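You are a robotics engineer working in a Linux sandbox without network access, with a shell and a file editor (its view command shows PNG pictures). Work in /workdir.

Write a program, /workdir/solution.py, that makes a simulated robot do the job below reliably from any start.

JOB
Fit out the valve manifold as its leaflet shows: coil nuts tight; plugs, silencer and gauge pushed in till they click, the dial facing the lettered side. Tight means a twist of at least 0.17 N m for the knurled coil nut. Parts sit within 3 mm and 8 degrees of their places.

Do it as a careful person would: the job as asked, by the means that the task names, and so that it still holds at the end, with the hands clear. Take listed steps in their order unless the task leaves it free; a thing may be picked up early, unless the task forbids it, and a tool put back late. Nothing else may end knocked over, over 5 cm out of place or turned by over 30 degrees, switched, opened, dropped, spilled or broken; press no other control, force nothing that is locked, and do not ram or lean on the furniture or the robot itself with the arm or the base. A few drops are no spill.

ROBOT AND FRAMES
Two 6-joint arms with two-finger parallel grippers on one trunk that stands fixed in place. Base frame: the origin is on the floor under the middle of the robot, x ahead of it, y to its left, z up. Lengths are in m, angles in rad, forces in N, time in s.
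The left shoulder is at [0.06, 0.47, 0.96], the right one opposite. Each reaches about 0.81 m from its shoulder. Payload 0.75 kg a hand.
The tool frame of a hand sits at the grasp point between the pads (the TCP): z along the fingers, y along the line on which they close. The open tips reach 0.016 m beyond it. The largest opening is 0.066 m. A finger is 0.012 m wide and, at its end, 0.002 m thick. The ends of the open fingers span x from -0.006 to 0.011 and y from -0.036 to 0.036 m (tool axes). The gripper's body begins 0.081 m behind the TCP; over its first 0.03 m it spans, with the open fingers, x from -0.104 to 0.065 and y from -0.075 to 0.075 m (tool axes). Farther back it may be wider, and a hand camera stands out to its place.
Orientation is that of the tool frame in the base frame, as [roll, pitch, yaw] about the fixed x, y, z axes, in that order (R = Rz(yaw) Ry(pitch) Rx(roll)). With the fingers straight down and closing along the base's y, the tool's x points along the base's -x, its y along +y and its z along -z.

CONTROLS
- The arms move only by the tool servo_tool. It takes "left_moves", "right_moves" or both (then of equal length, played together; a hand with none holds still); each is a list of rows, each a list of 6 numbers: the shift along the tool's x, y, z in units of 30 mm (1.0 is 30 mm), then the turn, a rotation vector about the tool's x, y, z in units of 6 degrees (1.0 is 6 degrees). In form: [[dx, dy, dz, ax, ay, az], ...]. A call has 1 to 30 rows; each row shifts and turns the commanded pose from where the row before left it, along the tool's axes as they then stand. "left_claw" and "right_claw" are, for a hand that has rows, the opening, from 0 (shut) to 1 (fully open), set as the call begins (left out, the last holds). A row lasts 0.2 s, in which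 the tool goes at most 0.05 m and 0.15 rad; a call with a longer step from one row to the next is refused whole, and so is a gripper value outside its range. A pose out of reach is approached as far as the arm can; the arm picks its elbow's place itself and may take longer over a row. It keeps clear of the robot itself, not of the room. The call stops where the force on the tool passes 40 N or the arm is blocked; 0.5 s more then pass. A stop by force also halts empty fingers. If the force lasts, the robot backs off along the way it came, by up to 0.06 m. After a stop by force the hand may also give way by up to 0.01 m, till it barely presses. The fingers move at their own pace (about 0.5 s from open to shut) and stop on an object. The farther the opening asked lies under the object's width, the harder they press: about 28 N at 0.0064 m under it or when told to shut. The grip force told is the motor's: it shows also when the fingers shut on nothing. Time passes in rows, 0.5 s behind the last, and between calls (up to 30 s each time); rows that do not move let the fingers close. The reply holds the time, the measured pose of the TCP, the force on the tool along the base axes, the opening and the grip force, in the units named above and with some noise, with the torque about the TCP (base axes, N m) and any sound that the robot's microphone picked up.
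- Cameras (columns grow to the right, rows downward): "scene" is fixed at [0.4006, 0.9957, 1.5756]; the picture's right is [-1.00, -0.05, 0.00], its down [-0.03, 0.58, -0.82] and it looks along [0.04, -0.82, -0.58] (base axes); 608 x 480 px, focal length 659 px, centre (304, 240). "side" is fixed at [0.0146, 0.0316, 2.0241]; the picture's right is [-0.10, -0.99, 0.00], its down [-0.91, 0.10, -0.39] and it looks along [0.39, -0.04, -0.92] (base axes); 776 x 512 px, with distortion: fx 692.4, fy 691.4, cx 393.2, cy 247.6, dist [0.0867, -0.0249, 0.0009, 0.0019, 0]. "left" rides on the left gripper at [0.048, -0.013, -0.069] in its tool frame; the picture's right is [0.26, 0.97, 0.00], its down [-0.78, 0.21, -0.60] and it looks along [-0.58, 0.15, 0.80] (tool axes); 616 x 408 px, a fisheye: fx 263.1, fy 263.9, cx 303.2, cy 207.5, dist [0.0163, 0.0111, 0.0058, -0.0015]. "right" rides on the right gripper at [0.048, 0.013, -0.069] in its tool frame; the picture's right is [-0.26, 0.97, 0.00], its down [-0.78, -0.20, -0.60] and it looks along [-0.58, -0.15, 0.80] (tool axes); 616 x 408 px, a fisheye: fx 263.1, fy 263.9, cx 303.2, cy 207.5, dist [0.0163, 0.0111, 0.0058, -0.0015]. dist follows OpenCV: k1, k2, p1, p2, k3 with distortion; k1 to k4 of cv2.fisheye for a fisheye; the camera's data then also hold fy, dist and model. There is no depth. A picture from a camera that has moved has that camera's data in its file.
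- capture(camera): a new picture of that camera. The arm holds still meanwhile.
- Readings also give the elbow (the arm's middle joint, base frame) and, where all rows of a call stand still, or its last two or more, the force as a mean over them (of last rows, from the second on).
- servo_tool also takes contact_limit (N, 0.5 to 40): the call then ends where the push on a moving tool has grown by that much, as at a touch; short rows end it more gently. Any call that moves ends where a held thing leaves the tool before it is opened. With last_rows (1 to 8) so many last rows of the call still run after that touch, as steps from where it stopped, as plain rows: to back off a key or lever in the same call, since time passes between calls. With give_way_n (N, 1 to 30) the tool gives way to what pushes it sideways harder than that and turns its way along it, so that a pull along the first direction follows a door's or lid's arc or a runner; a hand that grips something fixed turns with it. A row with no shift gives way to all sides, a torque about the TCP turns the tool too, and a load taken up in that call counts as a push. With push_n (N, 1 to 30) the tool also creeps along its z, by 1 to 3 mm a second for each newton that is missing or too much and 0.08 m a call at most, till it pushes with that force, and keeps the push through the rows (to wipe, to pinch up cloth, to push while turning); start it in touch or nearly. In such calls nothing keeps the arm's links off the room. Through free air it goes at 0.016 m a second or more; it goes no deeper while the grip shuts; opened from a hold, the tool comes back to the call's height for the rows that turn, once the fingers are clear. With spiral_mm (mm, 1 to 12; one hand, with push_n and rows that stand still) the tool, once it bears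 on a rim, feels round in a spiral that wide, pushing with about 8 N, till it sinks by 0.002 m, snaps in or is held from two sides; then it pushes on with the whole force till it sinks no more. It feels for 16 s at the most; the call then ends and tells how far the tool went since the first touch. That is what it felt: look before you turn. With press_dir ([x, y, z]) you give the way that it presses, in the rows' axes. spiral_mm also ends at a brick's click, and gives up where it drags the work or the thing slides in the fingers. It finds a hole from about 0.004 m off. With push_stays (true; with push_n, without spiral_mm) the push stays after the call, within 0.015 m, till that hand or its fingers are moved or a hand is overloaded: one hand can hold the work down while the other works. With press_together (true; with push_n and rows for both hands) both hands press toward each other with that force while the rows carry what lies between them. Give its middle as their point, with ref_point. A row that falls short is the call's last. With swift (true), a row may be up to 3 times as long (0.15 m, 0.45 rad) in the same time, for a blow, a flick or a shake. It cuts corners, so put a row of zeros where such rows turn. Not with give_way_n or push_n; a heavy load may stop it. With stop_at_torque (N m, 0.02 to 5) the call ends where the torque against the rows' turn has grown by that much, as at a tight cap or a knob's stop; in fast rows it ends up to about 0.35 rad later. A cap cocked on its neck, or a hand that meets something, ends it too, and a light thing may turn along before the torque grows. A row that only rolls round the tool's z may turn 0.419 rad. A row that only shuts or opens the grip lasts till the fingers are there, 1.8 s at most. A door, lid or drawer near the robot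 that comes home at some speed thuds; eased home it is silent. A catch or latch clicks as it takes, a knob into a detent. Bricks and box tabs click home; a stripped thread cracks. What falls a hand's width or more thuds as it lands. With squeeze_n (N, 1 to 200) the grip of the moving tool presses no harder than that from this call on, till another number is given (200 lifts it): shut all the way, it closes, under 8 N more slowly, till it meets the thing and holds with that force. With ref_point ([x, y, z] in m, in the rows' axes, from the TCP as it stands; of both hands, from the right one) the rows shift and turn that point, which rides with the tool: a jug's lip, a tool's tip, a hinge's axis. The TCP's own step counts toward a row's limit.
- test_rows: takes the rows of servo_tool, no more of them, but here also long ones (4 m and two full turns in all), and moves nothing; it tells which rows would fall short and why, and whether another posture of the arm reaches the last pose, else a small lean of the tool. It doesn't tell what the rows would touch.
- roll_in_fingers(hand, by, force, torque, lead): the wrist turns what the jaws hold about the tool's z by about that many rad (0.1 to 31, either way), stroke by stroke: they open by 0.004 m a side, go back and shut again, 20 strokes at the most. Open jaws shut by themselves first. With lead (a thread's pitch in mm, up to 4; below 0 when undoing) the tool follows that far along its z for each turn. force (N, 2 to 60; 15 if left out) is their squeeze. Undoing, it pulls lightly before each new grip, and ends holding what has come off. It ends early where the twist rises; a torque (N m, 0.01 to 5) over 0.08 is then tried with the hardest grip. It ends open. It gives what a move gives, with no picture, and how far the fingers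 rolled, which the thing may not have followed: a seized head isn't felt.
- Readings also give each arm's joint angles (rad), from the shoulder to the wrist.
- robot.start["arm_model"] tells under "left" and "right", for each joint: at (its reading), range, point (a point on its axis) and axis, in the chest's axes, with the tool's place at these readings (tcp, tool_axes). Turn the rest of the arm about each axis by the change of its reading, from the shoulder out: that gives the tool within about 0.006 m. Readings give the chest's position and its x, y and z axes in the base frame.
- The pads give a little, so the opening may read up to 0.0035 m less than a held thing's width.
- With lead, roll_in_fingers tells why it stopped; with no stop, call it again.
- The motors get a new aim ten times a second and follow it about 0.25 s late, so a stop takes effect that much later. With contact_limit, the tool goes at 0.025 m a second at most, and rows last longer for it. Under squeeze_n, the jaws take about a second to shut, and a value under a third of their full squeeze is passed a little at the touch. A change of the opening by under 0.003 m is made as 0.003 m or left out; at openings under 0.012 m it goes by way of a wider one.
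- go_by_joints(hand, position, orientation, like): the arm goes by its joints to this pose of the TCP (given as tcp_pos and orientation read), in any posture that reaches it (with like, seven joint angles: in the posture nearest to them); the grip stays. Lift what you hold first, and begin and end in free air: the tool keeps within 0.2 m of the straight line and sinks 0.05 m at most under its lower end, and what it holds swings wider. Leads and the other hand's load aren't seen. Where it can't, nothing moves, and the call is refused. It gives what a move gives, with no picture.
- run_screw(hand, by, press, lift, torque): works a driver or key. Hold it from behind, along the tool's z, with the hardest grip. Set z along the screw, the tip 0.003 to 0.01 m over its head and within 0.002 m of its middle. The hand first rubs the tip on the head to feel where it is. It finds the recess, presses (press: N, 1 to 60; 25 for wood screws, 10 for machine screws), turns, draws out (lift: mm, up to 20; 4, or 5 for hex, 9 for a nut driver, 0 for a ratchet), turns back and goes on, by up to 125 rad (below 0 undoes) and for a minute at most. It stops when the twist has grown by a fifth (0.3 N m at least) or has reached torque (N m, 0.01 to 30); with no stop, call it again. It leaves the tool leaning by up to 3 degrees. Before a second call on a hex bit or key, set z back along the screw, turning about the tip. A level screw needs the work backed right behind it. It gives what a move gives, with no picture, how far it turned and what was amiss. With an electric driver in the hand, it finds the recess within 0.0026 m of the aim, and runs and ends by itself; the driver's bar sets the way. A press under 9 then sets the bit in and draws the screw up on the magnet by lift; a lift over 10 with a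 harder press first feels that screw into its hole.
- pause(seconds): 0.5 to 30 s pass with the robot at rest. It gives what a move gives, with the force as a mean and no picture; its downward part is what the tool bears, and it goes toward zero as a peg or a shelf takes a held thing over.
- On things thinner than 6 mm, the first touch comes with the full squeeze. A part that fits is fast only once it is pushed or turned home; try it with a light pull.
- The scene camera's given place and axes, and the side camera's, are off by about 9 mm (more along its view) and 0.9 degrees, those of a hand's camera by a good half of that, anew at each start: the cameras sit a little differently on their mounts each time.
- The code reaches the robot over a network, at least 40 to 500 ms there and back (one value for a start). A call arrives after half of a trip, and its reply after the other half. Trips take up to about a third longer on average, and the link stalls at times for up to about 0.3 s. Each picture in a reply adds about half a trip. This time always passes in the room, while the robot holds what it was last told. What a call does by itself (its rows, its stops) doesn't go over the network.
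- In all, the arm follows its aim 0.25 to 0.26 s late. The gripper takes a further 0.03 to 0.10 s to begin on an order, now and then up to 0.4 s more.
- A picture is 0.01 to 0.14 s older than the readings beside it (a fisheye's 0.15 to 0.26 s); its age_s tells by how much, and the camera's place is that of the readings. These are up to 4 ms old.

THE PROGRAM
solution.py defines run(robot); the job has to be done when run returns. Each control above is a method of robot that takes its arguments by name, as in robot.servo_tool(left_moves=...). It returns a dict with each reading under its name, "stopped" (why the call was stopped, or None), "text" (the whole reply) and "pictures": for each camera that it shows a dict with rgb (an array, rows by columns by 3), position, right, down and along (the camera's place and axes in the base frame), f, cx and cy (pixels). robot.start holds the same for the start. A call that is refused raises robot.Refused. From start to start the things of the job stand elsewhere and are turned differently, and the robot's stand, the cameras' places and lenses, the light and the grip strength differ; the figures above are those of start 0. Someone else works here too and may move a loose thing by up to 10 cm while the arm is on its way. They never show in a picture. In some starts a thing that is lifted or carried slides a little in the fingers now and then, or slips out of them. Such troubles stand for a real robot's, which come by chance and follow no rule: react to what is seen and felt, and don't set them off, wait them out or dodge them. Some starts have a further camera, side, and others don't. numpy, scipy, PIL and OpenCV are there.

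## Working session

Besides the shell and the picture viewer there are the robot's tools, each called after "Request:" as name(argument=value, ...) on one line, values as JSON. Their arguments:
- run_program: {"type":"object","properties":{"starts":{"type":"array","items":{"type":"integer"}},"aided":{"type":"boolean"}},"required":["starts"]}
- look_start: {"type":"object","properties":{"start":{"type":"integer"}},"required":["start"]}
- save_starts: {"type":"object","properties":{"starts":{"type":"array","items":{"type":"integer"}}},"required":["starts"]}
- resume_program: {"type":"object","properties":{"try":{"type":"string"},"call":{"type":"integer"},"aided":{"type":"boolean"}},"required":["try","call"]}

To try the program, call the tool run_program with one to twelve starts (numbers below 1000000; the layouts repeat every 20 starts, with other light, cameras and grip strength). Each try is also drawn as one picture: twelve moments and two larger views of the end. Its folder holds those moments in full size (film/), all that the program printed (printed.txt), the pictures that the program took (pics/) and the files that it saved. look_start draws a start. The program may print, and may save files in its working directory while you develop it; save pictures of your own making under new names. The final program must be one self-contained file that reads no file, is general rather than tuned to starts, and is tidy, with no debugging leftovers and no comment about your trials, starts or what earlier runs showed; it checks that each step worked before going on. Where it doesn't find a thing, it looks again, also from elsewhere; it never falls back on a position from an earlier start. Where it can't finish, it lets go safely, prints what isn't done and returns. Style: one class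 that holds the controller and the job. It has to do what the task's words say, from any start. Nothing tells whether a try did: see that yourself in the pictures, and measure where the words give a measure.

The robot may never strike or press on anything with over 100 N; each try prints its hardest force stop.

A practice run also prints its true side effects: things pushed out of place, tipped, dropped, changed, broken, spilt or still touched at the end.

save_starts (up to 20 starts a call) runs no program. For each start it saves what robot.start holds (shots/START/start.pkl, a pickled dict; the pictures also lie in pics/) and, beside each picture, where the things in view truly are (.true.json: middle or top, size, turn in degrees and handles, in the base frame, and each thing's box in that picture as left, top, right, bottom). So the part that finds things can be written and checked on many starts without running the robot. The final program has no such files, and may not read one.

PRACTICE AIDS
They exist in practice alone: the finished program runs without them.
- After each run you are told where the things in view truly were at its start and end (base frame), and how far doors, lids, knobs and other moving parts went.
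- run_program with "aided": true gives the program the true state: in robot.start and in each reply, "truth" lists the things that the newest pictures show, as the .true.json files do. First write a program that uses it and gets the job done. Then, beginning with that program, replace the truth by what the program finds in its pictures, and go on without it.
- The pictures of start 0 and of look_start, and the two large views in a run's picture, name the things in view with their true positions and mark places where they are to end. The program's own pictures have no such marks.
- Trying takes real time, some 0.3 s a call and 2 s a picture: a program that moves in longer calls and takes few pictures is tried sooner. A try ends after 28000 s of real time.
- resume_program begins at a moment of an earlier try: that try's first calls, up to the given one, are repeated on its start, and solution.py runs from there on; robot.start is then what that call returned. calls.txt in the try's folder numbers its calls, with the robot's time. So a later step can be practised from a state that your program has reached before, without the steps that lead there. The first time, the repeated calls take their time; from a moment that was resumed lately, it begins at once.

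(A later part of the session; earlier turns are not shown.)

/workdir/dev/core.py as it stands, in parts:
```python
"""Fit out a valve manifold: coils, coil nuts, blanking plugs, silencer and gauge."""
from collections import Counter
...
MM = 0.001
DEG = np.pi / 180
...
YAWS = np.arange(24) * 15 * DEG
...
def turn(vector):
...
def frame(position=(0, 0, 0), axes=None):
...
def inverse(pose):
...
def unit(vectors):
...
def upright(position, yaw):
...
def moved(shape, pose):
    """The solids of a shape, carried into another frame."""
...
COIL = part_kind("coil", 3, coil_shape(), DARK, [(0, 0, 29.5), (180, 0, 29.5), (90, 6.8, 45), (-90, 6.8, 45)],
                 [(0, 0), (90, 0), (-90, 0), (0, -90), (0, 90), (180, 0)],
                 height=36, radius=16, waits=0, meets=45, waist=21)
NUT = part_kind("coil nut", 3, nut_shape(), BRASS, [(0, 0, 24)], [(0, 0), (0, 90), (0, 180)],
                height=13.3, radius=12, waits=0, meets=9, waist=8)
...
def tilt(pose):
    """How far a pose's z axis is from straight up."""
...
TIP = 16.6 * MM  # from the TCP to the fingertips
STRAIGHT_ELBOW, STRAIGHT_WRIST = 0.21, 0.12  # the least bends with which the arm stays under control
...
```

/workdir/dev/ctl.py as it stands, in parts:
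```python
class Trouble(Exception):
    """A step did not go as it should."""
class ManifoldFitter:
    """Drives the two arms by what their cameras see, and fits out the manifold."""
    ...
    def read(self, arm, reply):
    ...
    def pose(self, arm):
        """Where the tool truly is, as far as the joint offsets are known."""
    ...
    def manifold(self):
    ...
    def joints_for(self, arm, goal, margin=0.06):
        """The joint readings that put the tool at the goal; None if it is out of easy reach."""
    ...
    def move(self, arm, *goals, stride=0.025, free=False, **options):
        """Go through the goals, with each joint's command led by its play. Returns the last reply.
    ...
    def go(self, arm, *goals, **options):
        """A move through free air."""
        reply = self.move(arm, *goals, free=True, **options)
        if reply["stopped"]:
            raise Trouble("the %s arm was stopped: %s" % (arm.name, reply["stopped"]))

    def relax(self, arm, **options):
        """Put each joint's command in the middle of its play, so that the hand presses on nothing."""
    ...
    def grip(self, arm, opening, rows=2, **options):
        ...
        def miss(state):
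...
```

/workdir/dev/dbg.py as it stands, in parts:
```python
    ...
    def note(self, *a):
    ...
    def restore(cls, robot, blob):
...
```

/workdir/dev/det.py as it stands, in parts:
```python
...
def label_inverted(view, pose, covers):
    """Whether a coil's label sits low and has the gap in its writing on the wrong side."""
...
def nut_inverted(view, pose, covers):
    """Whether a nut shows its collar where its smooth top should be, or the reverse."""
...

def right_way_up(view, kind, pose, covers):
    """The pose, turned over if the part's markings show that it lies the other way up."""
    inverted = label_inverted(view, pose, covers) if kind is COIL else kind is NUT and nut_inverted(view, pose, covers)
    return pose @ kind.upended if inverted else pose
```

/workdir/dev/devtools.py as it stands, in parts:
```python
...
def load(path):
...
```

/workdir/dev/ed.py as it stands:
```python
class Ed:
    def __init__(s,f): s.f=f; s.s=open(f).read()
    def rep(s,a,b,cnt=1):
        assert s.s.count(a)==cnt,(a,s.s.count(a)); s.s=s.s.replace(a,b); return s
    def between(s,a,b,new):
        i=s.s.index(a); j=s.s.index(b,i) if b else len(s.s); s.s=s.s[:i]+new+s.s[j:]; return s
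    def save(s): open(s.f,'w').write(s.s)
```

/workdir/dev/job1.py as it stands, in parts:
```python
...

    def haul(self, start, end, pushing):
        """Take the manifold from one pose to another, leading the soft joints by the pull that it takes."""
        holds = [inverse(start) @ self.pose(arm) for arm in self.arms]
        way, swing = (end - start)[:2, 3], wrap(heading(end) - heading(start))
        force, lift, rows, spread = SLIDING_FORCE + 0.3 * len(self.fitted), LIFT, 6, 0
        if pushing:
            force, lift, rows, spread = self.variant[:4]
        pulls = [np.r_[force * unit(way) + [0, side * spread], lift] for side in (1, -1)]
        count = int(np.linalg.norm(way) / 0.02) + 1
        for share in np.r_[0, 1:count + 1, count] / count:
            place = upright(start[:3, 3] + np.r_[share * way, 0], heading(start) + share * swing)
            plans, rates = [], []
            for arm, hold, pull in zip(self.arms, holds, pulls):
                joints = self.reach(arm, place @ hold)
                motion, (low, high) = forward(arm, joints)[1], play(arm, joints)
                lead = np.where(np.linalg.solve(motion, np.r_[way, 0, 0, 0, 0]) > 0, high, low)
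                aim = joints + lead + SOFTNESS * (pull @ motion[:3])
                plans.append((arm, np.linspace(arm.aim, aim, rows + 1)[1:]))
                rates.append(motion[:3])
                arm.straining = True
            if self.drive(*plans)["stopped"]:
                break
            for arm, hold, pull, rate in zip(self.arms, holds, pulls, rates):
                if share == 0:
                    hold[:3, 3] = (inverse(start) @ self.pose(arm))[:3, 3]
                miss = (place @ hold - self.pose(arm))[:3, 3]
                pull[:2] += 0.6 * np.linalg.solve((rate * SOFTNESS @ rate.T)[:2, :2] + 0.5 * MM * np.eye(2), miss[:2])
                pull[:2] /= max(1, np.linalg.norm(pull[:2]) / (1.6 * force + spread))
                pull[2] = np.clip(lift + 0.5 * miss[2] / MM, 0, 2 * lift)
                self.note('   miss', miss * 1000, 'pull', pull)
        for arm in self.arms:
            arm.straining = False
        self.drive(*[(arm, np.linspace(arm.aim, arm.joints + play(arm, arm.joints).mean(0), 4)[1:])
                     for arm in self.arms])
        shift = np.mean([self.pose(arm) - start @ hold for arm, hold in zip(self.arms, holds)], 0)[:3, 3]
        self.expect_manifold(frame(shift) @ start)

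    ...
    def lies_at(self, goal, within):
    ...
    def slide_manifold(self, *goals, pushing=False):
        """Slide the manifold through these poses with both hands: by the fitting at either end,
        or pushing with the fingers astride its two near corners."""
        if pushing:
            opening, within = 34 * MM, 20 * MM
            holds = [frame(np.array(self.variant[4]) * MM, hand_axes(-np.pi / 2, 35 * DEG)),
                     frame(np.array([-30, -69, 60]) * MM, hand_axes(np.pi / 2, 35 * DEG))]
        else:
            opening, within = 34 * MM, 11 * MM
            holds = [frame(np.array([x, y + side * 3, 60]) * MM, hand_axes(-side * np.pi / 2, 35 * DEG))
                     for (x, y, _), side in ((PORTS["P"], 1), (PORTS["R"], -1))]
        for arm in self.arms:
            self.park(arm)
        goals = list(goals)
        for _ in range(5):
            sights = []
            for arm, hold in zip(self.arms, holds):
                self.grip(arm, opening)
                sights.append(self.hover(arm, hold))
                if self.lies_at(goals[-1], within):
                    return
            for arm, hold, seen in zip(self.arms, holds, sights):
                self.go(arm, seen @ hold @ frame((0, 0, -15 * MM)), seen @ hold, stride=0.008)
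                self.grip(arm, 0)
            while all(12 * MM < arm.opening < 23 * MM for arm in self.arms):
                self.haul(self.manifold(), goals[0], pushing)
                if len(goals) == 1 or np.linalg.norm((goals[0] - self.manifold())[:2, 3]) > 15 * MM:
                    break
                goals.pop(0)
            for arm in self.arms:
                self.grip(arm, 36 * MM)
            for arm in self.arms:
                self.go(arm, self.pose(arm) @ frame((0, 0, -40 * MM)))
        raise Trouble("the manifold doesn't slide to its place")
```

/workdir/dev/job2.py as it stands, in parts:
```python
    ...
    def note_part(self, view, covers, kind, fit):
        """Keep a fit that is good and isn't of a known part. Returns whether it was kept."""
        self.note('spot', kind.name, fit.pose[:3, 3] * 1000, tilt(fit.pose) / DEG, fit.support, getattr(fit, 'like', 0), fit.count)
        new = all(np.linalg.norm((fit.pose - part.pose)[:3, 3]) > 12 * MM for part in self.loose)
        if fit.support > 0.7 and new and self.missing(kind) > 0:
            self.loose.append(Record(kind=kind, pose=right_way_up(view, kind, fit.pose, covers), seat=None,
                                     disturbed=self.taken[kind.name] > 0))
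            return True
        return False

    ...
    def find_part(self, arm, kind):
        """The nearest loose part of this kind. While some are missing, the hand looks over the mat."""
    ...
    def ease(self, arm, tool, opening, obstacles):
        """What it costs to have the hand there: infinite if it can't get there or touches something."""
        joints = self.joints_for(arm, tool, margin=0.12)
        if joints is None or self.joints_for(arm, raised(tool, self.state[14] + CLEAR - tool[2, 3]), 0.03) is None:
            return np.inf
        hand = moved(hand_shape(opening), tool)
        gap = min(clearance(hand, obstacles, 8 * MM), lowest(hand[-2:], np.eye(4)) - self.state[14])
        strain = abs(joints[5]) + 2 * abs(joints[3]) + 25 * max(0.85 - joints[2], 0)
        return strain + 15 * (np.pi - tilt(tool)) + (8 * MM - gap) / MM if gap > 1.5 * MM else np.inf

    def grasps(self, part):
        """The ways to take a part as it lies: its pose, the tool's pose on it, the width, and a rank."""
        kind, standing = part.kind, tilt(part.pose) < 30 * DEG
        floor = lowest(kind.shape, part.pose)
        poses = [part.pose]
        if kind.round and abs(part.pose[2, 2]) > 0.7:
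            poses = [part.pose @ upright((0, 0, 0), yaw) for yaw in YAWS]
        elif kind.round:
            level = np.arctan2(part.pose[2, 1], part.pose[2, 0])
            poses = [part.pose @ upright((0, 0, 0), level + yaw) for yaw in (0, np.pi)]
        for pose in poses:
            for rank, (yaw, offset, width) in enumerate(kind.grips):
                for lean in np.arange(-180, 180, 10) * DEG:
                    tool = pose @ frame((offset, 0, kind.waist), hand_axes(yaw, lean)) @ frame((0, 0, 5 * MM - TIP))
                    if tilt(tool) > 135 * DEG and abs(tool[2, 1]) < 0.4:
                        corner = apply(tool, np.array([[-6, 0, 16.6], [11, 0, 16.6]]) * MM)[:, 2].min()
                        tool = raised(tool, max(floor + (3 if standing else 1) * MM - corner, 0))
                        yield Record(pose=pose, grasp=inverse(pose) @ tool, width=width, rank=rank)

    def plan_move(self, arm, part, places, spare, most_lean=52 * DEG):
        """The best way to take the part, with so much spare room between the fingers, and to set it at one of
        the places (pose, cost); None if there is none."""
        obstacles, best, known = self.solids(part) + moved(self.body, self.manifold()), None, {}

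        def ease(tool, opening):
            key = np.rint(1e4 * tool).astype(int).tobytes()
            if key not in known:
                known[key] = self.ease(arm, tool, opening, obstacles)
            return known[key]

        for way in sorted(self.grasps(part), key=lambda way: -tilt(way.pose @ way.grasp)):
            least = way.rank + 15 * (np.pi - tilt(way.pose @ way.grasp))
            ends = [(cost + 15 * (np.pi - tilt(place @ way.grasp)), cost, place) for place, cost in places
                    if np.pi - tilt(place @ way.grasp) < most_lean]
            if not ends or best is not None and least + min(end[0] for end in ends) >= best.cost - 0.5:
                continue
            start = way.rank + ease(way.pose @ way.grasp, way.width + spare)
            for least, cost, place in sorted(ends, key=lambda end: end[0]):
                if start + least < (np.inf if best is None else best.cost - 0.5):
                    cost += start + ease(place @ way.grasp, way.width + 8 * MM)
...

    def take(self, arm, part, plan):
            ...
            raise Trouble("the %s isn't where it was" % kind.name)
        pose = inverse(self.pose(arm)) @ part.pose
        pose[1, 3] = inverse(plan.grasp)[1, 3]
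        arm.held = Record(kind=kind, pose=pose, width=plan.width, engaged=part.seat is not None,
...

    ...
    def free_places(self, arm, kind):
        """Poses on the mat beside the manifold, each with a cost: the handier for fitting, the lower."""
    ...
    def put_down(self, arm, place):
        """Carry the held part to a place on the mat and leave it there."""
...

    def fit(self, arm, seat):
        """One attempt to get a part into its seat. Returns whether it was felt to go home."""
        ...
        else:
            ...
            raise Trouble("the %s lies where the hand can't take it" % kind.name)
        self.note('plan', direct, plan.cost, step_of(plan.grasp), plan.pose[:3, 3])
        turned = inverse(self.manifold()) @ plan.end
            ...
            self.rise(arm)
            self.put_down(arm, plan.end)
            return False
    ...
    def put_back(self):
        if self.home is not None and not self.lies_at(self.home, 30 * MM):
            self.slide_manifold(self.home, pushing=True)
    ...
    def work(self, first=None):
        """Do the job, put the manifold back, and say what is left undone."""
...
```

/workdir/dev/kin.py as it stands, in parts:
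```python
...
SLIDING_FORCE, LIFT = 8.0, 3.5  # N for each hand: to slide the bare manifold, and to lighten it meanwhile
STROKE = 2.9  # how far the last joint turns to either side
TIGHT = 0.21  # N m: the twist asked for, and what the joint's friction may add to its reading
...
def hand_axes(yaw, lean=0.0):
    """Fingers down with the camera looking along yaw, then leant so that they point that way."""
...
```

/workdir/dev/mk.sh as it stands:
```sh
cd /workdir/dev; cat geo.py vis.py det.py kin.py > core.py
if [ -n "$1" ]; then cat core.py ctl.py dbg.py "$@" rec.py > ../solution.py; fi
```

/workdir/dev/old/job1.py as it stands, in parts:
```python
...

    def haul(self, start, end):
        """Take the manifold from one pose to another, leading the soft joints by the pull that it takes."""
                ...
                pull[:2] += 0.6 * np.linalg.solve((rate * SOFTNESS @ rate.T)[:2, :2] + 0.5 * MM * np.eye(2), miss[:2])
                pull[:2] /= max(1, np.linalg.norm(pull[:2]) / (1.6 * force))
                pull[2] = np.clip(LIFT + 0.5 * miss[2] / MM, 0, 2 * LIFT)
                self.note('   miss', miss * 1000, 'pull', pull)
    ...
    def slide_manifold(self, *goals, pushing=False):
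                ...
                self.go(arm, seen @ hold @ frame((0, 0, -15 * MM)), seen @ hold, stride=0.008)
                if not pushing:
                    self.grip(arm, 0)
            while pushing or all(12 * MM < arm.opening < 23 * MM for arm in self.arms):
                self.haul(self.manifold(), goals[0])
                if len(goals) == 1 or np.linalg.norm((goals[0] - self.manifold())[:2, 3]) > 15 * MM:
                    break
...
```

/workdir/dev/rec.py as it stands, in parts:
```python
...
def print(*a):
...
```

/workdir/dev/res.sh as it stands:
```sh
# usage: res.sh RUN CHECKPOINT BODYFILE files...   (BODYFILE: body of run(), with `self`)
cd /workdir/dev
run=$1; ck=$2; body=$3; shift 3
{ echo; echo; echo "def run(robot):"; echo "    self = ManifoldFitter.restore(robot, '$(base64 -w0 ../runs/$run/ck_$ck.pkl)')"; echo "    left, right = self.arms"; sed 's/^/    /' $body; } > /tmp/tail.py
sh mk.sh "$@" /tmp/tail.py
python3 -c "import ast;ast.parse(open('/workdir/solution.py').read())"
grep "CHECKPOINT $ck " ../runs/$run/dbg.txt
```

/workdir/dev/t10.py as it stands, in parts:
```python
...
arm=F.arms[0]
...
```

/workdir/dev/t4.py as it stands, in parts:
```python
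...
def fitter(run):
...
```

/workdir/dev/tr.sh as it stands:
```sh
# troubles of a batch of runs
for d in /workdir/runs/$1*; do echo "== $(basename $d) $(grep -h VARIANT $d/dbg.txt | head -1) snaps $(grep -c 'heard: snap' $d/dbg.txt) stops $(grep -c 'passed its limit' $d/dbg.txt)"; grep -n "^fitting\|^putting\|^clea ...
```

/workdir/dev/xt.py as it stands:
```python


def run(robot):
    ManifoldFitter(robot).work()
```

```bash
cd /workdir/dev; cp job1.py old/job1_variant.py; cp job2.py old/job2_c7.py; cp ctl.py old/ctl_c7.py; python3 - <<'E'
from ed import Ed
e=Ed('job1.py')
e.rep('''    def haul(self, start, end, pushing):''','''    def haul(self, start, end):''')
e.rep('''        force, lift, rows, spread = SLIDING_FORCE + 0.3 * len(self.fitted), LIFT, 6, 0
        if pushing:
            force, lift, rows, spread = self.variant[:4]
        pulls = [np.r_[force * unit(way) + [0, side * spread], lift] for side in (1, -1)]
''','''        force = SLIDING_FORCE + 0.2 * len(self.fitted)
        pulls = [np.r_[force * unit(way), LIFT] for _ in self.arms]
''')
e.rep("np.linspace(arm.aim, aim, rows + 1)[1:]","np.linspace(arm.aim, aim, 8)[1:]")
e.rep("(1.6 * force + spread))","(1.6 * force))")
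e.rep("np.clip(lift + 0.5 * miss[2] / MM, 0, 2 * lift)","np.clip(LIFT + 0.5 * miss[2] / MM, 0, 2 * LIFT)")
e.rep('''            opening, within = 34 * MM, 20 * MM
            holds = [frame(np.array(self.variant[4]) * MM, hand_axes(-np.pi / 2, 35 * DEG)),
                     frame(np.array([-30, -69, 60]) * MM, hand_axes(np.pi / 2, 35 * DEG))]
''','''            opening, within = 24 * MM, NEAR_HOME
            holds = [frame(np.array([-52, side * 91, 38]) * MM, hand_axes(-side * np.pi / 4, 20 * DEG))
                     for side in (1, -1)]
''')
e.rep('''                self.grip(arm, 0)
            while all(12 * MM < arm.opening < 23 * MM for arm in self.arms):
                self.haul(self.manifold(), goals[0], pushing)
''','''                if not pushing:
                    self.grip(arm, 0)
            while pushing or all(12 * MM < arm.opening < 23 * MM for arm in self.arms):
                self.haul(self.manifold(), goals[0])
''')
e.save()
e=Ed('kin.py')
e.rep('''STROKE = 2.9''','''NEAR_HOME = 35 * MM  # how near to its first place the manifold is put back
STROKE = 2.9''')
e.save()
e=Ed('job2.py')
e.rep("not self.lies_at(self.home, 30 * MM)","not self.lies_at(self.home, NEAR_HOME)")
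e.save()
e=Ed('ctl.py')
e.rep('''        reply = self.move(arm, *goals, free=True, **options)
        if reply["stopped"]:
''','''        reply = self.move(arm, *goals, free=True, **options)
        if arm.held is None and "held thing" in (reply["stopped"] or ""):  # the fingers have merely lost touch
            reply = self.move(arm, goals[-1], free=True, **options)
        if reply["stopped"]:
''')
e.save()
E
sh mk.sh job1.py job2.py xt.py; python3 t10.py 2>&1 | tail -45 | cut -c1-200
```

```text
[[-0.24  0.97  0.02  0.62]
 [-0.97 -0.24  0.    0.06]
 [ 0.01 -0.02  1.    0.74]
 [ 0.    0.    0.    1.  ]]
[[-3.05 -1.82  0.03 -3.05 -1.83 -3.05]
 [ 3.05  1.22  3.11  3.05  2.2   3.05]] [[0.06 0.47 0.91]
 [0.06 0.47 0.96]
 [0.12 0.52 1.26]
 [0.26 0.66 1.21]
 [0.33 0.73 1.19]
 [0.32 0.72 1.08]] [0.32 0.72 0.99]
2 [0.61 0.05 0.78] [ 0.47 -0.12 -0.87] None
2 [0.61 0.05 0.77] [ 0.61 -0.16 -0.78] [ 0.73  1.13  0.79 -0.49  0.66  0.79]
3 [0.61 0.05 0.77] [ 0.61 -0.16 -0.78] [ 0.73  1.13  0.79 -0.5   0.65  3.94]
3 [0.61 0.05 0.78] [ 0.47 -0.12 -0.87] [ 0.71  1.37  0.23 -0.24  1.08  3.67]
0.6 [(0.47, 1.46), (0.93, 1.05), (1.2, 0.72), (1.4, 0.42), (1.55, 0.12), None, None, None]
0.65 [None, None, (0.76, 0.94), (1.06, 0.59), (1.26, 0.28), None, None, None]
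0.7 [None, None, None, None, (0.86, 0.48), (1.06, 0.16), None, None]
0.75 [None, None, None, None, None, None, None, None]
0.78 [None, None, None, None, None, None, None, None]
```

```bash
cd /workdir/dev; sed -i 's/reply = self.move(arm, goals\[-1\], free=True, \*\*options)/reply = self.move(arm, *goals, free=True, **options)/' ctl.py; python3 - <<'E'
import json,glob,numpy as np
f=glob.glob('/workdir/shots/0/pics/*scene*.true.json')+glob.glob('/workdir/shots/0/*.true.json')
d=json.load(open(f[0]))
print(str(d)[:300])
things=d if isinstance(d,list) else d.get('things',d)
for t in things:
    p=np.array(t.get('middle',t.get('top')))
    print(t.get('name'),p,t.get('size'), 'rL %.3f rR %.3f'%(np.hypot(p[0]-.06,p[1]-.47),np.hypot(p[0]-.06,p[1]+.47)))
E
cd ../runs; for d in 03[34]*; do echo $d $(grep -h "^spot" $d/printed.txt | awk '{ $1=""; print}' | sed 's/coil nut/nut/; s/\[/ /; s/\]/ /' | awk '$6>0.7 {printf "%s(%d,%d) ",$1,$2,$3}'); done | cut -c1-330
```

```text
{'time_s': 0.0, 'things': [{'name': 'solenoid coil', 'centre': [0.572, 0.267, 0.766], 'size': [0.03, 0.046, 0.037], 'yaw': -20.0, 'tilt': 0, 'foot_top_z': [0.748, 0.785], 'box': [210, 360, 239, 397]}, {'name': 'solenoid coil', 'centre': [0.577, 0.193, 0.766], 'size': [0.03, 0.046, 0.037], 'yaw': -98
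033_start40 coil(572,128) coil(571,261) coil(571,195) nut(491,194) nut(491,128) nut(491,261) plug(519,-292) plug(519,-212) silencer(589,-292) gauge(588,-212) gauge(369,-124) gauge(468,-139) gauge(454,-156) gauge(468,-140) gauge(409,-135) gauge(467,-140) gauge(468,-143)
033_start45 coil(574,126) coil(574,259) coil(574,193) nut(493,193) nut(494,126) nut(494,259) coil(541,113) plug(522,-294) plug(521,-213) silencer(591,-294) gauge(592,-213)
033_start47 coil(573,129) coil(573,262) coil(573,195) nut(492,262) nut(493,195) nut(493,129) nut(513,59) plug(521,-293) plug(521,-212) silencer(591,-293) gauge(591,-212)
034_start41 coil(570,136) coil(568,203) coil(567,268) nut(487,267) nut(489,201) nut(490,134) plug(527,-285) plug(525,-204) silencer(597,-284) gauge(595,-203)
034_start42 coil(570,259) coil(569,193) coil(569,126) nut(489,260) nut(489,194) nut(488,128) coil(621,57) coil(622,55) coil(622,56) coil(622,55) coil(623,55) coil(623,56) coil(622,56) coil(622,56) coil(622,55) coil(622,55) coil(622,55) coil(623,56)
034_start43 coil(569,193) coil(568,259) coil(569,126) nut(488,259) nut(489,193) nut(489,126) nut(430,265) plug(518,-292) plug(518,-211) silencer(588,-292) gauge(588,-211)
034_start44 coil(567,130) coil(566,196) coil(566,262) nut(487,263) nut(487,196) nut(487,130) nut(564,205) plug(518,-290) plug(517,-209) silencer(588,-290) gauge(588,-209)
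034_start46 coil(574,201) coil(573,266) coil(575,134) nut(494,266) nut(495,199) nut(496,133) plug(530,-286) plug(530,-205) silencer(601,-286) gauge(600,-205)
034_start48 coil(566,127) coil(566,193) coil(565,259) nut(486,259) nut(487,193) nut(486,126) plug(517,-293) plug(517,-212) silencer(588,-293) gauge(587,-212)
034_start49 coil(568,194) coil(568,260) coil(569,127) nut(488,260) nut(489,193) nut(489,126) plug(518,-292) plug(519,-211) silencer(588,-292) gauge(589,-212)
034_start50 coil(567,129) coil(566,195) coil(567,261) nut(487,262) nut(487,195) nut(487,128) plug(517,-292) plug(517,-211) silencer(587,-292) gauge(587,-212)
034_start51 coil(572,196) coil(573,129) coil(571,262) nut(491,261) nut(492,195) nut(493,128) plug(521,-291) plug(520,-210) silencer(591,-291) gauge(590,-210)
034_start52 coil(571,128) coil(572,261) coil(571,195) nut(492,262) nut(492,195) nut(491,129) plug(518,-293) plug(519,-212) silencer(588,-294) gauge(589,-213)
034_start53 coil(569,131) coil(568,264) coil(568,198) nut(488,198) nut(489,131) nut(488,264) plug(519,-291) plug(519,-210) silencer(590,-292) gauge(589,-211)
034_start54 coil(571,133) coil(570,265) coil(570,199) nut(490,199) nut(491,132) nut(490,265) plug(524,-288) plug(524,-207) silencer(595,-288)Traceback (most recent call last):
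  File "<stdin>", line 8, in <module>
IndexError: too many indices for array: array is 0-dimensional, but 1 were indexed
```

```bash
cd /workdir/dev; python3 - <<'E'
from ed import Ed
e=Ed('job2.py')
e.rep("joints = self.joints_for(arm, tool, margin=0.12)\n        if joints is None or","joints = self.joints_for(arm, tool)\n        if joints is None or")
e.rep("strain = abs(joints[5]) + 2 * abs(joints[3]) + 25 * max(0.85 - joints[2], 0)\n","""spare = min(joints[4] - STRAIGHT_WRIST, np.min(arm.limits[1] - joints), np.min(joints - arm.limits[0]))
        strain = abs(joints[5]) + 2 * abs(joints[3]) + 25 * max(0.85 - joints[2], 0) + 300 * max(0.13 - spare, 0)
""")
e.rep("if tilt(tool) > 135 * DEG and abs(tool[2, 1]) < 0.4:","if tilt(tool) > 125 * DEG and abs(tool[2, 1]) < 0.4:")
e.save()
E
sh mk.sh job1.py job2.py xt.py
cat > t11.py <<'E'
from t4 import *
import base64
F0=fitter('034_start41')
F=ManifoldFitter.restore(F0.robot, base64.b64encode(open('/workdir/runs/034_start41/ck_L.pkl','rb').read()))
arm=F.arms[0]; rng=np.random.default_rng(1)
for kind in (COIL,NUT):
  for r in (.6,.63,.66,.68,.70,.72):
    out=[]
    for yaw in range(0,181 if kind is COIL else 1,15):
        spot=arm.points[0]*[1,1,0]+turn([0,0,-.58])@[r,0,F.state[14]]
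        part=Record(kind=kind,pose=upright(spot,-.58+yaw*DEG),seat=None,disturbed=True)
        obst=moved(F.body,F.manifold())
        c=min([(F.ease(arm,w.pose@w.grasp,w.width+.014,obst),round(180-tilt(w.pose@w.grasp)/DEG)) for w in F.grasps(part)])
        out.append('%3.0f/%2d'%c if np.isfinite(c[0]) else '  --- ')
    print(kind.name,r,*out)
E
time python3 t11.py
```

```text
coil 0.6   3/10   3/10   3/10   4/10   3/10   3/10   3/10   3/10   3/10   4/10   3/10   3/10   3/10
coil 0.63   5/20   6/20   6/20   9/20   6/20   6/20   5/20   6/20   6/20   8/20   6/20   6/20   5/20
coil 0.66   8/30   9/30  10/30  16/40  10/30   9/30   8/30   9/30  10/30  13/40  10/30   9/30   8/30
coil 0.68   8/30  11/30  13/40   ---   13/40  12/40   8/30  10/30  13/40  36/50  13/40  11/30   8/30
coil 0.7  11/40  12/40  27/50   ---   33/50  15/40  11/40  12/40  22/50   ---   27/50  12/40  11/40
coil 0.72   ---   26/50   ---    ---    ---   29/50   ---   23/50   ---    ---    ---   26/50   --- 
coil nut 0.6   3/10
coil nut 0.63   5/20
coil nut 0.66   8/30
coil nut 0.68   8/30
coil nut 0.7  11/40
coil nut 0.72   --- 
real	3m31.988s
user	3m30.323s
sys	0m0.993s
```

```bash
cd /workdir/dev; python3 - <<'E'
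from ed import Ed
e=Ed('det.py')
e.between('def right_way_up','@@END@@' if False else 'return pose @ kind.upended if inverted else pose','''def right_way_up(view, kind, pose, covers):
    """The pose, turned over if the part's markings show that it lies the other way up."""
    inverted = label_inverted(view, pose, covers) if kind is COIL else kind is NUT and nut_inverted(view, pose, covers)
    ''') if False else None
e.save()
e=Ed('job2.py')
e.rep('''            self.loose.append(Record(kind=kind, pose=right_way_up(view, kind, fit.pose, covers), seat=None,
                                     disturbed=self.taken[kind.name] > 0))
''','''            upended = not kind.tube and tilt(fit.pose) > 135 * DEG  # that only counts if its markings say so
            pose = right_way_up(view, kind, fit.pose @ kind.upended if upended else fit.pose, covers)
            self.loose.append(Record(kind=kind, pose=pose, seat=None, disturbed=self.taken[kind.name] > 0))
''')
e.rep('''    def grasps(self, part):
        """The ways to take a part as it lies: its pose, the tool's pose on it, the width, and a rank."""
''','''    def grasps(self, part, skew):
        """The ways to take a part as it lies: its pose, the tool's pose on it, the width, and a rank.
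        With a skew, the fingers meet it at that angle and turn it as they close."""
''')
e.rep('''                    tool = pose @ frame((offset, 0, kind.waist), hand_axes(yaw, lean)) @ frame((0, 0, 5 * MM - TIP))
''','''                    tool = pose @ upright((0, 0, 0), skew) @ frame((offset, 0, kind.waist), hand_axes(yaw, lean))
                    tool = tool @ frame((0, 0, 5 * MM - TIP))
''')
e.rep("yield Record(pose=pose, grasp=inverse(pose) @ tool, width=width, rank=rank)","yield Record(pose=pose, grasp=inverse(pose) @ tool, width=width, rank=rank, skew=skew)")
e.rep("def plan_move(self, arm, part, places, spare, most_lean=52 * DEG):","def plan_move(self, arm, part, places, spare, skew=0.0, most_lean=55 * DEG):")
e.rep("sorted(self.grasps(part), key","sorted(self.grasps(part, skew), key")
e.rep('''        pose = inverse(self.pose(arm)) @ part.pose
        pose[1, 3]''','''        pose = inverse(self.pose(arm)) @ part.pose @ upright((0, 0, 0), plan.skew)
        pose[1, 3]''')
e.between('''    def fit(self, arm, seat):''','''        self.note('plan', direct''','''    def plan_fit(self, arm, part, seat):
        """How to move the part: straight to its seat, or else to a place from which that is easier."""
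        kind = seat.kind
        places = [(self.manifold() @ seat.pose @ upright((0, 0, 0), yaw), 0 if kind.round or not yaw else 50)
                  for yaw in YAWS[:None if kind.round or kind.tube and not part.seat else 1]]
        for spare, skew in [(14, 0), (6, 0)] + [(26, 20), (26, -20), (30, 40), (30, -40)] * (not kind.round):
            plan = not skew and self.plan_move(arm, part, places, spare * MM, 0, (8 if kind is NUT else 52) * DEG)
            if plan and kind is COIL and part.disturbed and (plan.grasp @ inverse(arm.mount))[0, 3] > -35 * MM:
                plan = None  # the camera has to see by the label that the coil is the right way up
            if plan:
                return plan, True
            plan = part.seat is None and self.plan_move(arm, part, self.free_places(arm, kind), spare * MM, skew * DEG)
            if plan:
                return plan, False
        self.loose = [other for other in self.loose if other is not part]
        self.lost_at = part.pose[:3, 3]
        raise Trouble("the %s lies where the hand can't take it" % kind.name)

    def fit(self, arm, seat):
        """One attempt to get a part into its seat. Returns whether it was felt to go home."""
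        kind = seat.kind
        part = next((part for part in self.loose if part.seat is seat), None) or self.find_part(arm, kind)
        plan, direct = self.plan_fit(arm, part, seat)
''')
e.rep("self.put_down(arm, plan.end)","self.put_down(arm, plan.end @ upright((0, 0, 0), plan.skew))")
e.save()
E
cat ed.py; grep -n "note('plan'" -B6 -A3 job2.py; cat > /tmp/body.py <<'E'
self.work(self.fit_all)
E
sh res.sh 034_start42 coil1 /tmp/body.py job1.py job2.py; grep "CHECKPOINT" ../runs/034_start42/printed.txt
```

```text
class Ed:
    def __init__(s,f): s.f=f; s.s=open(f).read()
    def rep(s,a,b,cnt=1):
        assert s.s.count(a)==cnt,(a,s.s.count(a)); s.s=s.s.replace(a,b); return s
    def between(s,a,b,new):
        i=s.s.index(a); j=s.s.index(b,i) if b else len(s.s); s.s=s.s[:i]+new+s.s[j:]; return s
    def save(s): open(s.f,'w').write(s.s)
435-
436-    def fit(self, arm, seat):
437-        """One attempt to get a part into its seat. Returns whether it was felt to go home."""
438-        kind = seat.kind
439-        part = next((part for part in self.loose if part.seat is seat), None) or self.find_part(arm, kind)
440-        plan, direct = self.plan_fit(arm, part, seat)
441:        self.note('plan', direct, plan.cost, step_of(plan.grasp), plan.pose[:3, 3])
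442-        turned = inverse(self.manifold()) @ plan.end
443-        home = tilt(plan.grasp) > 150 * DEG and (kind.round or abs(heading(turned)) < DEG)
444-        self.take(arm, part, plan)
CHECKPOINT a call 20 clock 8334
CHECKPOINT L call 59 clock 8460
CHECKPOINT coil1 call 85 clock 8547grep: ../runs/034_start42/dbg.txt: No such file or directory
```

Request:
resume_program(try="034_start42", call=85)

```text
start 42: the program ran to its end; ended at 1139 s after 424 calls; force stops 6, the hardest at 40 N; side effects: none; picture: runs/036_start42/film.png
truly, at the start (base frame, m): solenoid coil middle [0.572, 0.267, 0.766], turned -20.0 degrees; solenoid coil middle [0.577, 0.193, 0.766], turned -98.0 degrees; solenoid coil middle [0.571, 0.121, 0.766], turned -170.0 degrees; knurled coil nut middle [0.49, 0.26, 0.755], turned -90.0 degrees; knurled coil nut middle [0.49, 0.194, 0.755], turned -90.0 degrees; knurled coil nut middle [0.49, 0.128, 0.755], turned -90.0 degrees; pressure gauge middle [0.59, -0.21, 0.787], turned -90.0 degrees; blanking plug middle [0.52, -0.21, 0.772], turned -90.0 degrees; blanking plug middle [0.52, -0.29, 0.772], turned -90.0 degrees; bronze silencer middle [0.59, -0.29, 0.78], turned -90.0 degrees; fixed jaw middle [0.61, 0.898, 0.751], turned -92.0 degrees; fixed jaw middle [0.61, 0.542, 0.751], turned 92.0 degrees; sliding jaw middle [0.61, 0.962, 0.751], turned -92.0 degrees; sliding jaw middle [0.61, 0.478, 0.751], turned 92.0 degrees
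truly, at the end (base frame, m): solenoid coil middle [0.565, 0.018, 0.806], turned -96.0 degrees; solenoid coil middle [0.554, -0.093, 0.806], turned -95.0 degrees; solenoid coil middle [0.559, -0.038, 0.806], turned -95.0 degrees; knurled coil nut middle [0.558, 0.019, 0.832], turned -119.0 degrees; knurled coil nut middle [0.552, -0.037, 0.832], turned -33.0 degrees; knurled coil nut middle [0.547, -0.093, 0.832], turned 6.0 degrees; pressure gauge middle [0.507, 0.034, 0.82], turned -96.0 degrees; blanking plug middle [0.502, -0.014, 0.805], turned -63.0 degrees; blanking plug middle [0.498, -0.056, 0.805], turned -67.0 degrees; bronze silencer middle [0.494, -0.097, 0.813], turned -78.0 degrees; sliding jaw middle [0.61, 0.478, 0.751], turned 92.0 degrees; fixed jaw middle [0.61, 0.542, 0.751], turned 92.0 degrees; clamping knob middle [0.697, 0.458, 0.758], turned -90.0 degrees; aluminium billet middle [0.701, 0.54, 0.757], turned 2.0 degrees
```

```bash
cd /workdir/dev; sh tr.sh 036; grep -n "^plan\|^spot\|slide miss\|CHECK" ../runs/036_start42/dbg.txt | cut -c1-170 | head -40
```

```text
== 036_start42  snaps 4 stops 12
527:fitting the gauge in port P: the gauge slipped out of the fingers
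697:putting the manifold back: the manifold doesn't slide to its place
1:plan False 54.57 [ 0.01 -0.01  0.03 -1.82  1.82  0.66] [0.62 0.06 0.74]
18:plan True 5.94 [0.   0.   0.03 0.   3.14 0.  ] [0.42 0.28 0.74]
53:CHECKPOINT coil2 call 29 clock 1999
54:plan True 5.46 [0.   0.   0.03 0.   3.14 0.  ] [0.57 0.26 0.74]
87:CHECKPOINT coil3 call 45 clock 2037
88:plan True 10.89 [-0.    0.    0.02  0.    3.14  0.  ] [0.49 0.13 0.74]
161:CHECKPOINT coilnut1 call 100 clock 2205
162:plan True 6.47 [ 0.   -0.    0.02  0.    3.14  0.  ] [0.49 0.19 0.74]
234:CHECKPOINT coilnut2 call 154 clock 2375
235:plan True 4.42 [-0.    0.    0.02  0.    3.14  0.  ] [0.49 0.26 0.74]
306:CHECKPOINT coilnut3 call 207 clock 2534
312:slide miss [-17.95 171.75  -0.35   0.     0.    -8.99]
317:slide miss [-17.92 171.59  -0.52   0.     0.    -9.6 ]
380:slide miss [ 0.72  7.31 -0.14  0.    0.    0.01]
382:CHECKPOINT R call 241 clock 2639
384:spot plug [ 518.7  -292.68  762.44] 0.4 0.96 0.88 95
385:spot plug [ 519.54 -211.1   761.87] 0.2 0.94 0.85 109
386:spot silencer [ 589.45 -293.37  763.13] 0.14 0.96 0.98 160
387:spot gauge [ 413.93 -178.02  763.82] 0.03 0.33 0.64 42
388:spot gauge [ 447.  -179.5  763.7] 0.0 0.31 0.72 78
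389:spot gauge [ 589.84 -212.16  762.96] 0.35 0.72 0.89 129
390:plan True 1.71 [0.   0.   0.02 0.   3.14 0.  ] [ 0.52 -0.21  0.76]
424:CHECKPOINT pluginportA call 260 clock 2704
425:plan True 1.83 [ 0.   -0.    0.02  0.    3.14  0.  ] [ 0.52 -0.29  0.76]
458:CHECKPOINT pluginportB call 276 clock 2749
459:plan True 0.57 [0.   0.   0.03 0.   3.14 0.  ] [ 0.59 -0.29  0.76]
517:CHECKPOINT silencerinportR call 301 clock 2801
518:plan True 7.3 [-0.    0.    0.04 -0.    2.97  0.  ] [ 0.59 -0.21  0.76]
531:spot gauge [ 455.54 -131.26  764.18] 0.0 0.0 0 0
532:spot gauge [ 454.73 -173.03  763.81] 0.13 0.68 0.72 36
533:spot gauge [ 588.92 -211.32  764.15] 0.34 0.74 0.91 126
534:plan True 7.33 [-0.    0.    0.04 -0.    2.97  0.  ] [ 0.59 -0.21  0.76]
574:CHECKPOINT gaugeinportP call 329 clock 2877
575:slide miss [-121.39  -26.45   -0.6     0.      0.      4.88]
581:slide miss [-121.41  -26.54   -0.52    0.      0.      4.69]
586:slide miss [-121.54  -26.72   -0.53    0.      0.      4.49]
608:slide miss [-87.37 -23.29  -0.83   0.     0.   -30.65]
612:slide miss [-88.27 -22.6   -0.73   0.     0.   -34.06]
630:slide miss [-79.26 -21.07  -1.04   0.     0.   -40.65]
634:slide miss [-79.97 -20.67  -1.     0.     0.   -43.61]
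```

```bash
cd /workdir/dev; sed -n 518,530p ../runs/036_start42/dbg.txt | cut -c1-190; sed -n '587,760p' ../runs/036_start42/dbg.txt | grep -v "^absorb\|^fit0\|^fit1" | cut -c1-130 | head -90
```

```text
plan True 7.3 [-0.    0.    0.04 -0.    2.97  0.  ] [ 0.59 -0.21  0.76]
 #302[898] r servo 13 claw=0.81 p [ 589.1 -212.1  846.2] F [2 1 4] w 53.6 g 0 Tz 0.00 
fit100 gauge sup 0.87 0.98 118 [ 587.04 -212.52  765.56] [-0.04 -0.07 -0.26]
 #304[902] r servo 10  p [ 584.  -211.6  807.1] F [2 1 4] w 53.6 g 0 Tz -0.01 
fit101 gauge sup 0.84 0.97 121 [ 586.5  -212.78  766.28] [-0.04 -0.17 -0.31]
   pick miss [ 0.15  1.11 -1.48  0.06  0.03  0.29]
   pick miss [ 0.15  1.11 -1.48  0.06  0.03  0.29]
 #306[905] r servo 4 claw=0.00 p [ 583.7 -211.4  805.9] F [-2 -3  5] w 38.9 g 29 Tz 0.00 
 #307[907] r servo 5  p [ 583.2 -211.2  847.5] F [ 1 -1  0] w 0.0 g 20 Tz 0.01 stopped in row 5 (right hand): the held thing left the tool; the commanded pose is now the
fitting the gauge in port P: the gauge slipped out of the fingers
 #308[909] r servo 2 claw=0.24 p [ 582.8 -210.7  847.5] F [-4 -2 -1] w 15.8 g 0 Tz 0.00 
 #309[911] r servo 5  p [ 582.3 -208.8  894.9] F [ 3  3 -6] w 15.8 g 0 Tz -0.01 
 #310[913] r servo 7 claw=1.00 p [ 501.6 -251.9  936.6] F [13  6  1] w 65.9 g 0 Tz -0.01 
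 #337[980] l servo 5  p [374.7  35.4 782.9] F [-6  9  4] w 23.8 g 0 Tz 0.04 
 #338[982] r servo 6  p [ 372.8 -149.5  783. ] F [-6 -7  4] w 23.8 g 0 Tz -0.01 
 #339[985] l servo 7  p [379.4  36.8 782.8] F [-13   6   5] w 24.8 g 4 Tz -0.12 
 #339[985] r servo 7  p [ 378.7 -147.7  785.5] F [-12  -8   1] w 24.5 g 2 Tz 0.08 
   miss [0. 0. 0.] pull [9.78 2.08 3.5 ]
   miss [0. 0. 0.] pull [9.78 2.08 3.5 ]
 #340[987] l servo 7  p [400.3  41.3 783.2] F [-19  10   2] w 24.8 g 4 Tz -0.18 
 #340[987] r servo 7  p [ 394.7 -141.2  785.6] F [-20  -8   2] w 24.8 g 4 Tz 0.22 
   miss [-3.45 -0.77 -0.44] pull [8.76 2.16 3.28]
   miss [ 1.35 -2.8  -0.07] pull [10.1   1.16  3.46]
 #341[989] l servo 7  p [411.5  42.  783.9] F [ 6 -6  0] w 23.8 g 0 Tz -0.02 stopped in row 7 (right hand): the force on the tool 
 #341[989] r servo 7  p [ 404.4 -139.1  782. ] F [ 7  5 -2] w 22.7 g 0 Tz -0.04 stopped in row 7 (right hand): the force on the to
 #342[991] l servo 3  p [410.8  42.7 783.4] F [ 4 -5 -4] w 23.8 g 0 Tz 0.01 
 #342[991] r servo 3  p [ 403.1 -138.8  781.7] F [ 5  4 -4] w 22.7 g 0 Tz 0.01 
 #343[992] l servo 2 claw=0.55 p [410.2  43.1 782.6] F [ 8 -8 -3] w 35.6 g 0 Tz -0.02 
 #344[994] r servo 2 claw=0.55 p [ 403.8 -139.2  782.3] F [ 6  6 -3] w 35.6 g 0 Tz -0.05 
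 #345[995] l servo 2  p [398.   52.6 823.5] F [ 8 -9 -5] w 35.6 g 0 Tz -0.05 
 #346[996] r servo 2  p [ 392.3 -149.   823.2] F [ 7  8 -6] w 35.6 g 0 Tz 0.03 
 #347[998] l servo 2 claw=0.36 p [396.3  54.7 822.7] F [ 4 -4 -6] w 23.8 g 0 Tz 0.00 
slide miss [-87.37 -23.29  -0.83   0.     0.   -30.65]
 #349[1000] r servo 2 claw=0.36 p [ 391.6 -150.9  823.6] F [ 5  4 -5] w 23.8 g 0 Tz -0.02 
slide miss [-88.27 -22.6   -0.73   0.     0.   -34.06]
 #351[1004] l servo 7  p [410.4  37.4 779.3] F [-7  9  3] w 23.8 g 0 Tz 0.08 
 #352[1006] r servo 6  p [ 403.1 -140.5  785.8] F [-6 -6  5] w 23.8 g 0 Tz -0.04 
 #353[1008] l servo 7  p [415.2  38.7 780.1] F [-13   4   2] w 24.8 g 4 Tz -0.11 
 #353[1008] r servo 7  p [ 408.  -138.6  787.3] F [-10  -6   2] w 24.5 g 2 Tz 0.08 
   miss [-0.  0.  0.] pull [9.7  2.42 3.5 ]
   miss [-0.  0.  0.] pull [9.7  2.42 3.5 ]
 #354[1010] l servo 7  p [419.3  38.9 778. ] F [ 5 -6 -2] w 23.8 g 0 Tz -0.01 stopped in row 6 (right hand): the force on the tool
 #354[1010] r servo 7  p [ 410.8 -138.   782.4] F [ 5  5 -3] w 22.3 g 0 Tz -0.03 stopped in row 6 (right hand): the force on the t
 #355[1011] l servo 3  p [417.6  39.6 777.3] F [ 4 -1 -3] w 23.8 g 0 Tz -0.06 
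 #355[1011] r servo 3  p [ 408.7 -138.5  781.8] F [ 3  3 -4] w 22.3 g 0 Tz 0.04 
 #356[1013] l servo 2 claw=0.55 p [417.6  39.4 777.7] F [ 3 -3 -4] w 35.6 g 0 Tz 0.00 
 #357[1014] r servo 2 claw=0.55 p [ 409.5 -138.7  782.6] F [ 3  4 -5] w 36.4 g 0 Tz -0.05 
 #358[1015] l servo 2  p [406.1  47.4 822. ] F [ 10 -10  -5] w 35.6 g 0 Tz -0.02 
 #359[1016] r servo 2  p [ 397.7 -146.8  826. ] F [ 8  8 -6] w 36.4 g 0 Tz 0.04 
 #360[1018] l servo 2 claw=0.36 p [405.   48.4 822.1] F [ 7 -8 -5] w 23.8 g 0 Tz -0.03 
slide miss [-79.26 -21.07  -1.04   0.     0.   -40.65]
 #362[1021] r servo 2 claw=0.36 p [ 395.6 -148.5  825.6] F [ 4  2 -5] w 24.5 g 0 Tz -0.03 
slide miss [-79.97 -20.67  -1.     0.     0.   -43.61]
 #364[1024] l servo 6  p [416.6  40.8 780.5] F [-9  9  4] w 23.8 g 0 Tz 0.06 
 #365[1026] r servo 6  p [ 411.9 -138.7  784.7] F [-7 -6  4] w 24.5 g 0 Tz -0.05 
 #366[1028] l servo 7  p [424.6  42.9 782.1] F [-15   9   1] w 24.5 g 3 Tz -0.07 
 #366[1028] r servo 7  p [ 415.6 -136.7  786.5] F [-15  -9   1] w 24.8 g 1 Tz 0.11 
   miss [ 0. -0.  0.] pull [9.7  2.44 3.5 ]
   miss [0. 0. 0.] pull [9.7  2.44 3.5 ]
 #367[1031] l servo 7  p [439.1  45.  782.5] F [ 6 -4 -1] w 23.8 g 0 Tz 0.00 stopped in row 7 (right hand): the force on the tool 
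 #367[1031] r servo 7  p [ 426.4 -132.7  783.4] F [ 6  5 -2] w 23.0 g 0 Tz -0.03 stopped in row 7 (right hand): the force on the t
 #368[1032] l servo 3  p [437.   45.9 780.8] F [ 10 -10  -4] w 23.8 g 0 Tz 0.04 
 #368[1032] r servo 3  p [ 425.1 -132.5  783. ] F [ 7  7 -5] w 23.0 g 0 Tz 0.01 
 #369[1034] l servo 2 claw=0.55 p [436.6  45.7 780.8] F [ 6 -7 -4] w 35.6 g 0 Tz -0.03 
 #370[1035] r servo 2 claw=0.55 p [ 424.6 -132.9  782.8] F [ 6  4 -4] w 36.0 g 0 Tz -0.10 
 #371[1036] l servo 2  p [423.1  54.8 821.5] F [ 10 -11  -5] w 35.6 g 0 Tz -0.02 
 #372[1038] r servo 2  p [ 412.9 -141.9  823.9] F [ 8  7 -5] w 36.0 g 0 Tz -0.05 
 #373[1039] l servo 2 claw=0.36 p [421.9  55.7 821.4] F [ 4 -3 -5] w 23.8 g 0 Tz 0.00 
slide miss [-64.01 -17.59  -1.2    0.     0.   -63.61]
 #375[1042] r servo 2 claw=0.36 p [ 411.7 -142.1  824.5] F [ 7  7 -4] w 24.1 g 0 Tz -0.07 
slide miss [-64.58 -17.02  -1.12   0.     0.   -66.85]
 #377[1045] l servo 6  p [435.4  44.7 780.8] F [-8  9  3] w 23.8 g 0 Tz -0.04 
 #378[1048] r servo 6  p [ 424.  -134.4  785.5] F [-7 -6  4] w 24.1 g 0 Tz -0.07 
 #379[1050] l servo 7  p [442.1  47.2 781.1] F [-15   8   1] w 24.5 g 3 Tz -0.13 
 #379[1050] r servo 7  p [ 429.  -132.6  788.2] F [-13  -7   4] w 24.5 g 2 Tz 0.19 
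   miss [ 0. -0.  0.] pull [9.69 2.48 3.5 ]
   miss [0. 0. 0.] pull [9.69 2.48 3.5 ]
 #380[1052] l servo 7  p [459.4  53.1 782. ] F [-19   9   2] w 24.8 g 3 Tz -0.06 
 #380[1052] r servo 7  p [ 444.2 -126.   787.2] F [-22 -12   5] w 25.2 g 8 Tz 0.00 
   miss [-2.75 -2.48 -0.91] pull [9.09 1.98 3.05]
   miss [ 2.46 -3.28  1.  ] pull [10.27  1.61  4.  ]
 #381[1054] l servo 7  p [463.5  52.7 782.2] F [ 6 -4  0] w 23.8 g 0 Tz -0.02 stopped in row 4 (right hand): the force on the tool
 #381[1054] r servo 7  p [ 446.3 -127.1  783.9] F [ 7  4 -2] w 22.3 g 0 Tz -0.02 stopped in row 4 (right hand): the force on the t
 #382[1055] l servo 3  p [462.1  52.8 782. ] F [ 5 -5 -4] w 23.8 g 0 Tz 0.00 
 #382[1055] r servo 3  p [ 443.8 -125.6  783.8] F [ 6  6 -4] w 22.3 g 0 Tz 0.07 
 #383[1056] l servo 2 claw=0.55 p [460.5  52.6 781.2] F [  9 -10  -2] w 35.6 g 0 Tz -0.06 
 #384[1058] r servo 2 claw=0.55 p [ 444.  -125.8  784.3] F [ 3  1 -5] w 36.4 g 0 Tz 0.01 
 #385[1059] l servo 2  p [450.1  63.8 822.9] F [  9 -10  -4] w 35.6 g 0 Tz 0.03 
 #386[1060] r servo 2  p [ 434.1 -134.7  827.5] F [ 8  7 -5] w 36.4 g 0 Tz -0.04 
 #387[1062] l servo 2 claw=0.36 p [447.9  64.  822.7] F [ 7 -8 -5] w 23.8 g 0 Tz -0.03 
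slide miss [-42.58 -12.28  -1.35   0.     0.   -83.78]
 #389[1065] r servo 2 claw=0.36 p [ 433.4 -135.9  828. ] F [ 7  5 -4] w 24.5 g 0 Tz -0.02 
slide miss [-42.98 -11.72  -1.32   0.     0.   -85.4 ]
 #391[1068] l servo 6  p [458.9  52.4 779.7] F [-10   9   3] w 23.8 g 0 Tz 0.04 
 #392[1070] r servo 7  p [ 441.9 -126.6  782.7] F [-7 -6  4] w 24.5 g 0 Tz 0.03 
 #393[1073] l servo 7  p [465.4  54.3 780.6] F [-17   7   3] w 24.8 g 3 Tz -0.14 
 #393[1073] r servo 7  p [ 449.4 -126.2  785.9] F [-10  -6   1] w 24.8 g 2 Tz 0.05 
   miss [ 0. -0.  0.] pull [9.67 2.57 3.5 ]
   miss [0. 0. 0.] pull [9.67 2.57 3.5 ]
 #394[1074] l servo 7  p [468.4  54.5 780.5] F [ 2 -2 -1] w 23.8 g 0 Tz -0.03 stopped in row 6 (right hand): the force on the tool
 #394[1074] r servo 7  p [ 452.4 -125.3  782.7] F [ 7  4 -2] w 22.3 g 0 Tz -0.06 stopped in row 6 (right hand): the force on the t
 #395[1076] l servo 3  p [467.   55.6 779. ] F [ 2 -2 -4] w 23.8 g 0 Tz 0.01 
 #395[1076] r servo 3  p [ 451.1 -126.2  781.6] F [ 8  5 -5] w 22.3 g 0 Tz -0.03 
```

```bash
cd /workdir/runs/036_start42; head -3 calls.txt | cut -c1-150; tail -2 calls.txt | cut -c1-150; grep -n "96[0-9]\.\|97[0-5]\." calls.txt | cut -c1-120 | head; grep -n "#32[6-9]\|#33[01]" dbg.txt | cut -c1-80; python3 - <<'E'
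import pickle
L=pickle.load(open('log.pkl','rb'))
print(L[341][2]['text'][:900])
E
```

```text
1 4.7 s servo_tool
2 9.2 s servo_tool
3 9.6 s capture
508 1134.2 s servo_tool
509 1138.5 s servo_tool
415:415 963.8 s servo_tool
416:416 965.2 s servo_tool
417:417 970.2 s servo_tool
418:418 970.5 s capture
419:419 972.9 s servo_tool
567: #326[954] r servo 10 push_n=18.00 spiral_mm=3.50 p [393.7   9.6 834.8] F [0
568: #327[955] r servo 2 claw=0.83 p [393.8   9.7 834.9] F [ -6 -10  -1] w 54.7 
569: #328[957] r servo 5  p [394.2  10.8 883.6] F [ 1  0 -5] w 54.7 g 0 Tz 0.05 
576: #330[964] r servo 20  p [ 360.8 -419.5  995. ] F [10  2  1] w 54.7 g 0 Tz 0
577: #331[965] l servo 2 claw=0.36 p [359.1 419.4 997.3] F [-2  0 -2] w 23.8 g 0
time: 989.3
left_tcp_pos: [0.416, 0.0437, 0.7881]
left_orientation: [-3.07, 0.368, 2.513]
left_wrist_force: [5.7, -5.8, -0.5]
left_wrist_torque: [-0.04, -0.12, -0.02]
left_gripper_width: 0.0238
left_gripper_force: 0.1
left_joint angles: [0.883, 0.703, 0.0, 1.494, -0.04, 0.569, 0.271]
left_elbow: [0.2119, 0.2851, 1.15]
right_tcp_pos: [0.4089, -0.1336, 0.7852]
right_orientation: [3.124, 0.374, -2.41]
right_wrist_force: [6.6, 5.2, -2.2]
right_wrist_torque: [-0.1, 0.17, -0.04]
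right_gripper_width: 0.0227
right_gripper_force: 0.0
right_joint angles: [0.766, 0.534, 0.0, 1.843, 0.01, 0.393, 0.021]
right_elbow: [0.2072, -0.329, 1.1879]
left joints allow a turn about the tool's z of: [3.316, -2.793]
right joints allow a turn about the tool's z of: [2.967, -2.967]
chest position: [0.0, 0.0, 0.96]
chest axes: [[1.0, 0.0, 0.0], [0.0, 1.0, 0.0], [0.0, 0.0, 1.0]]
stops so far: 1, the hardest at 40 N
s
```

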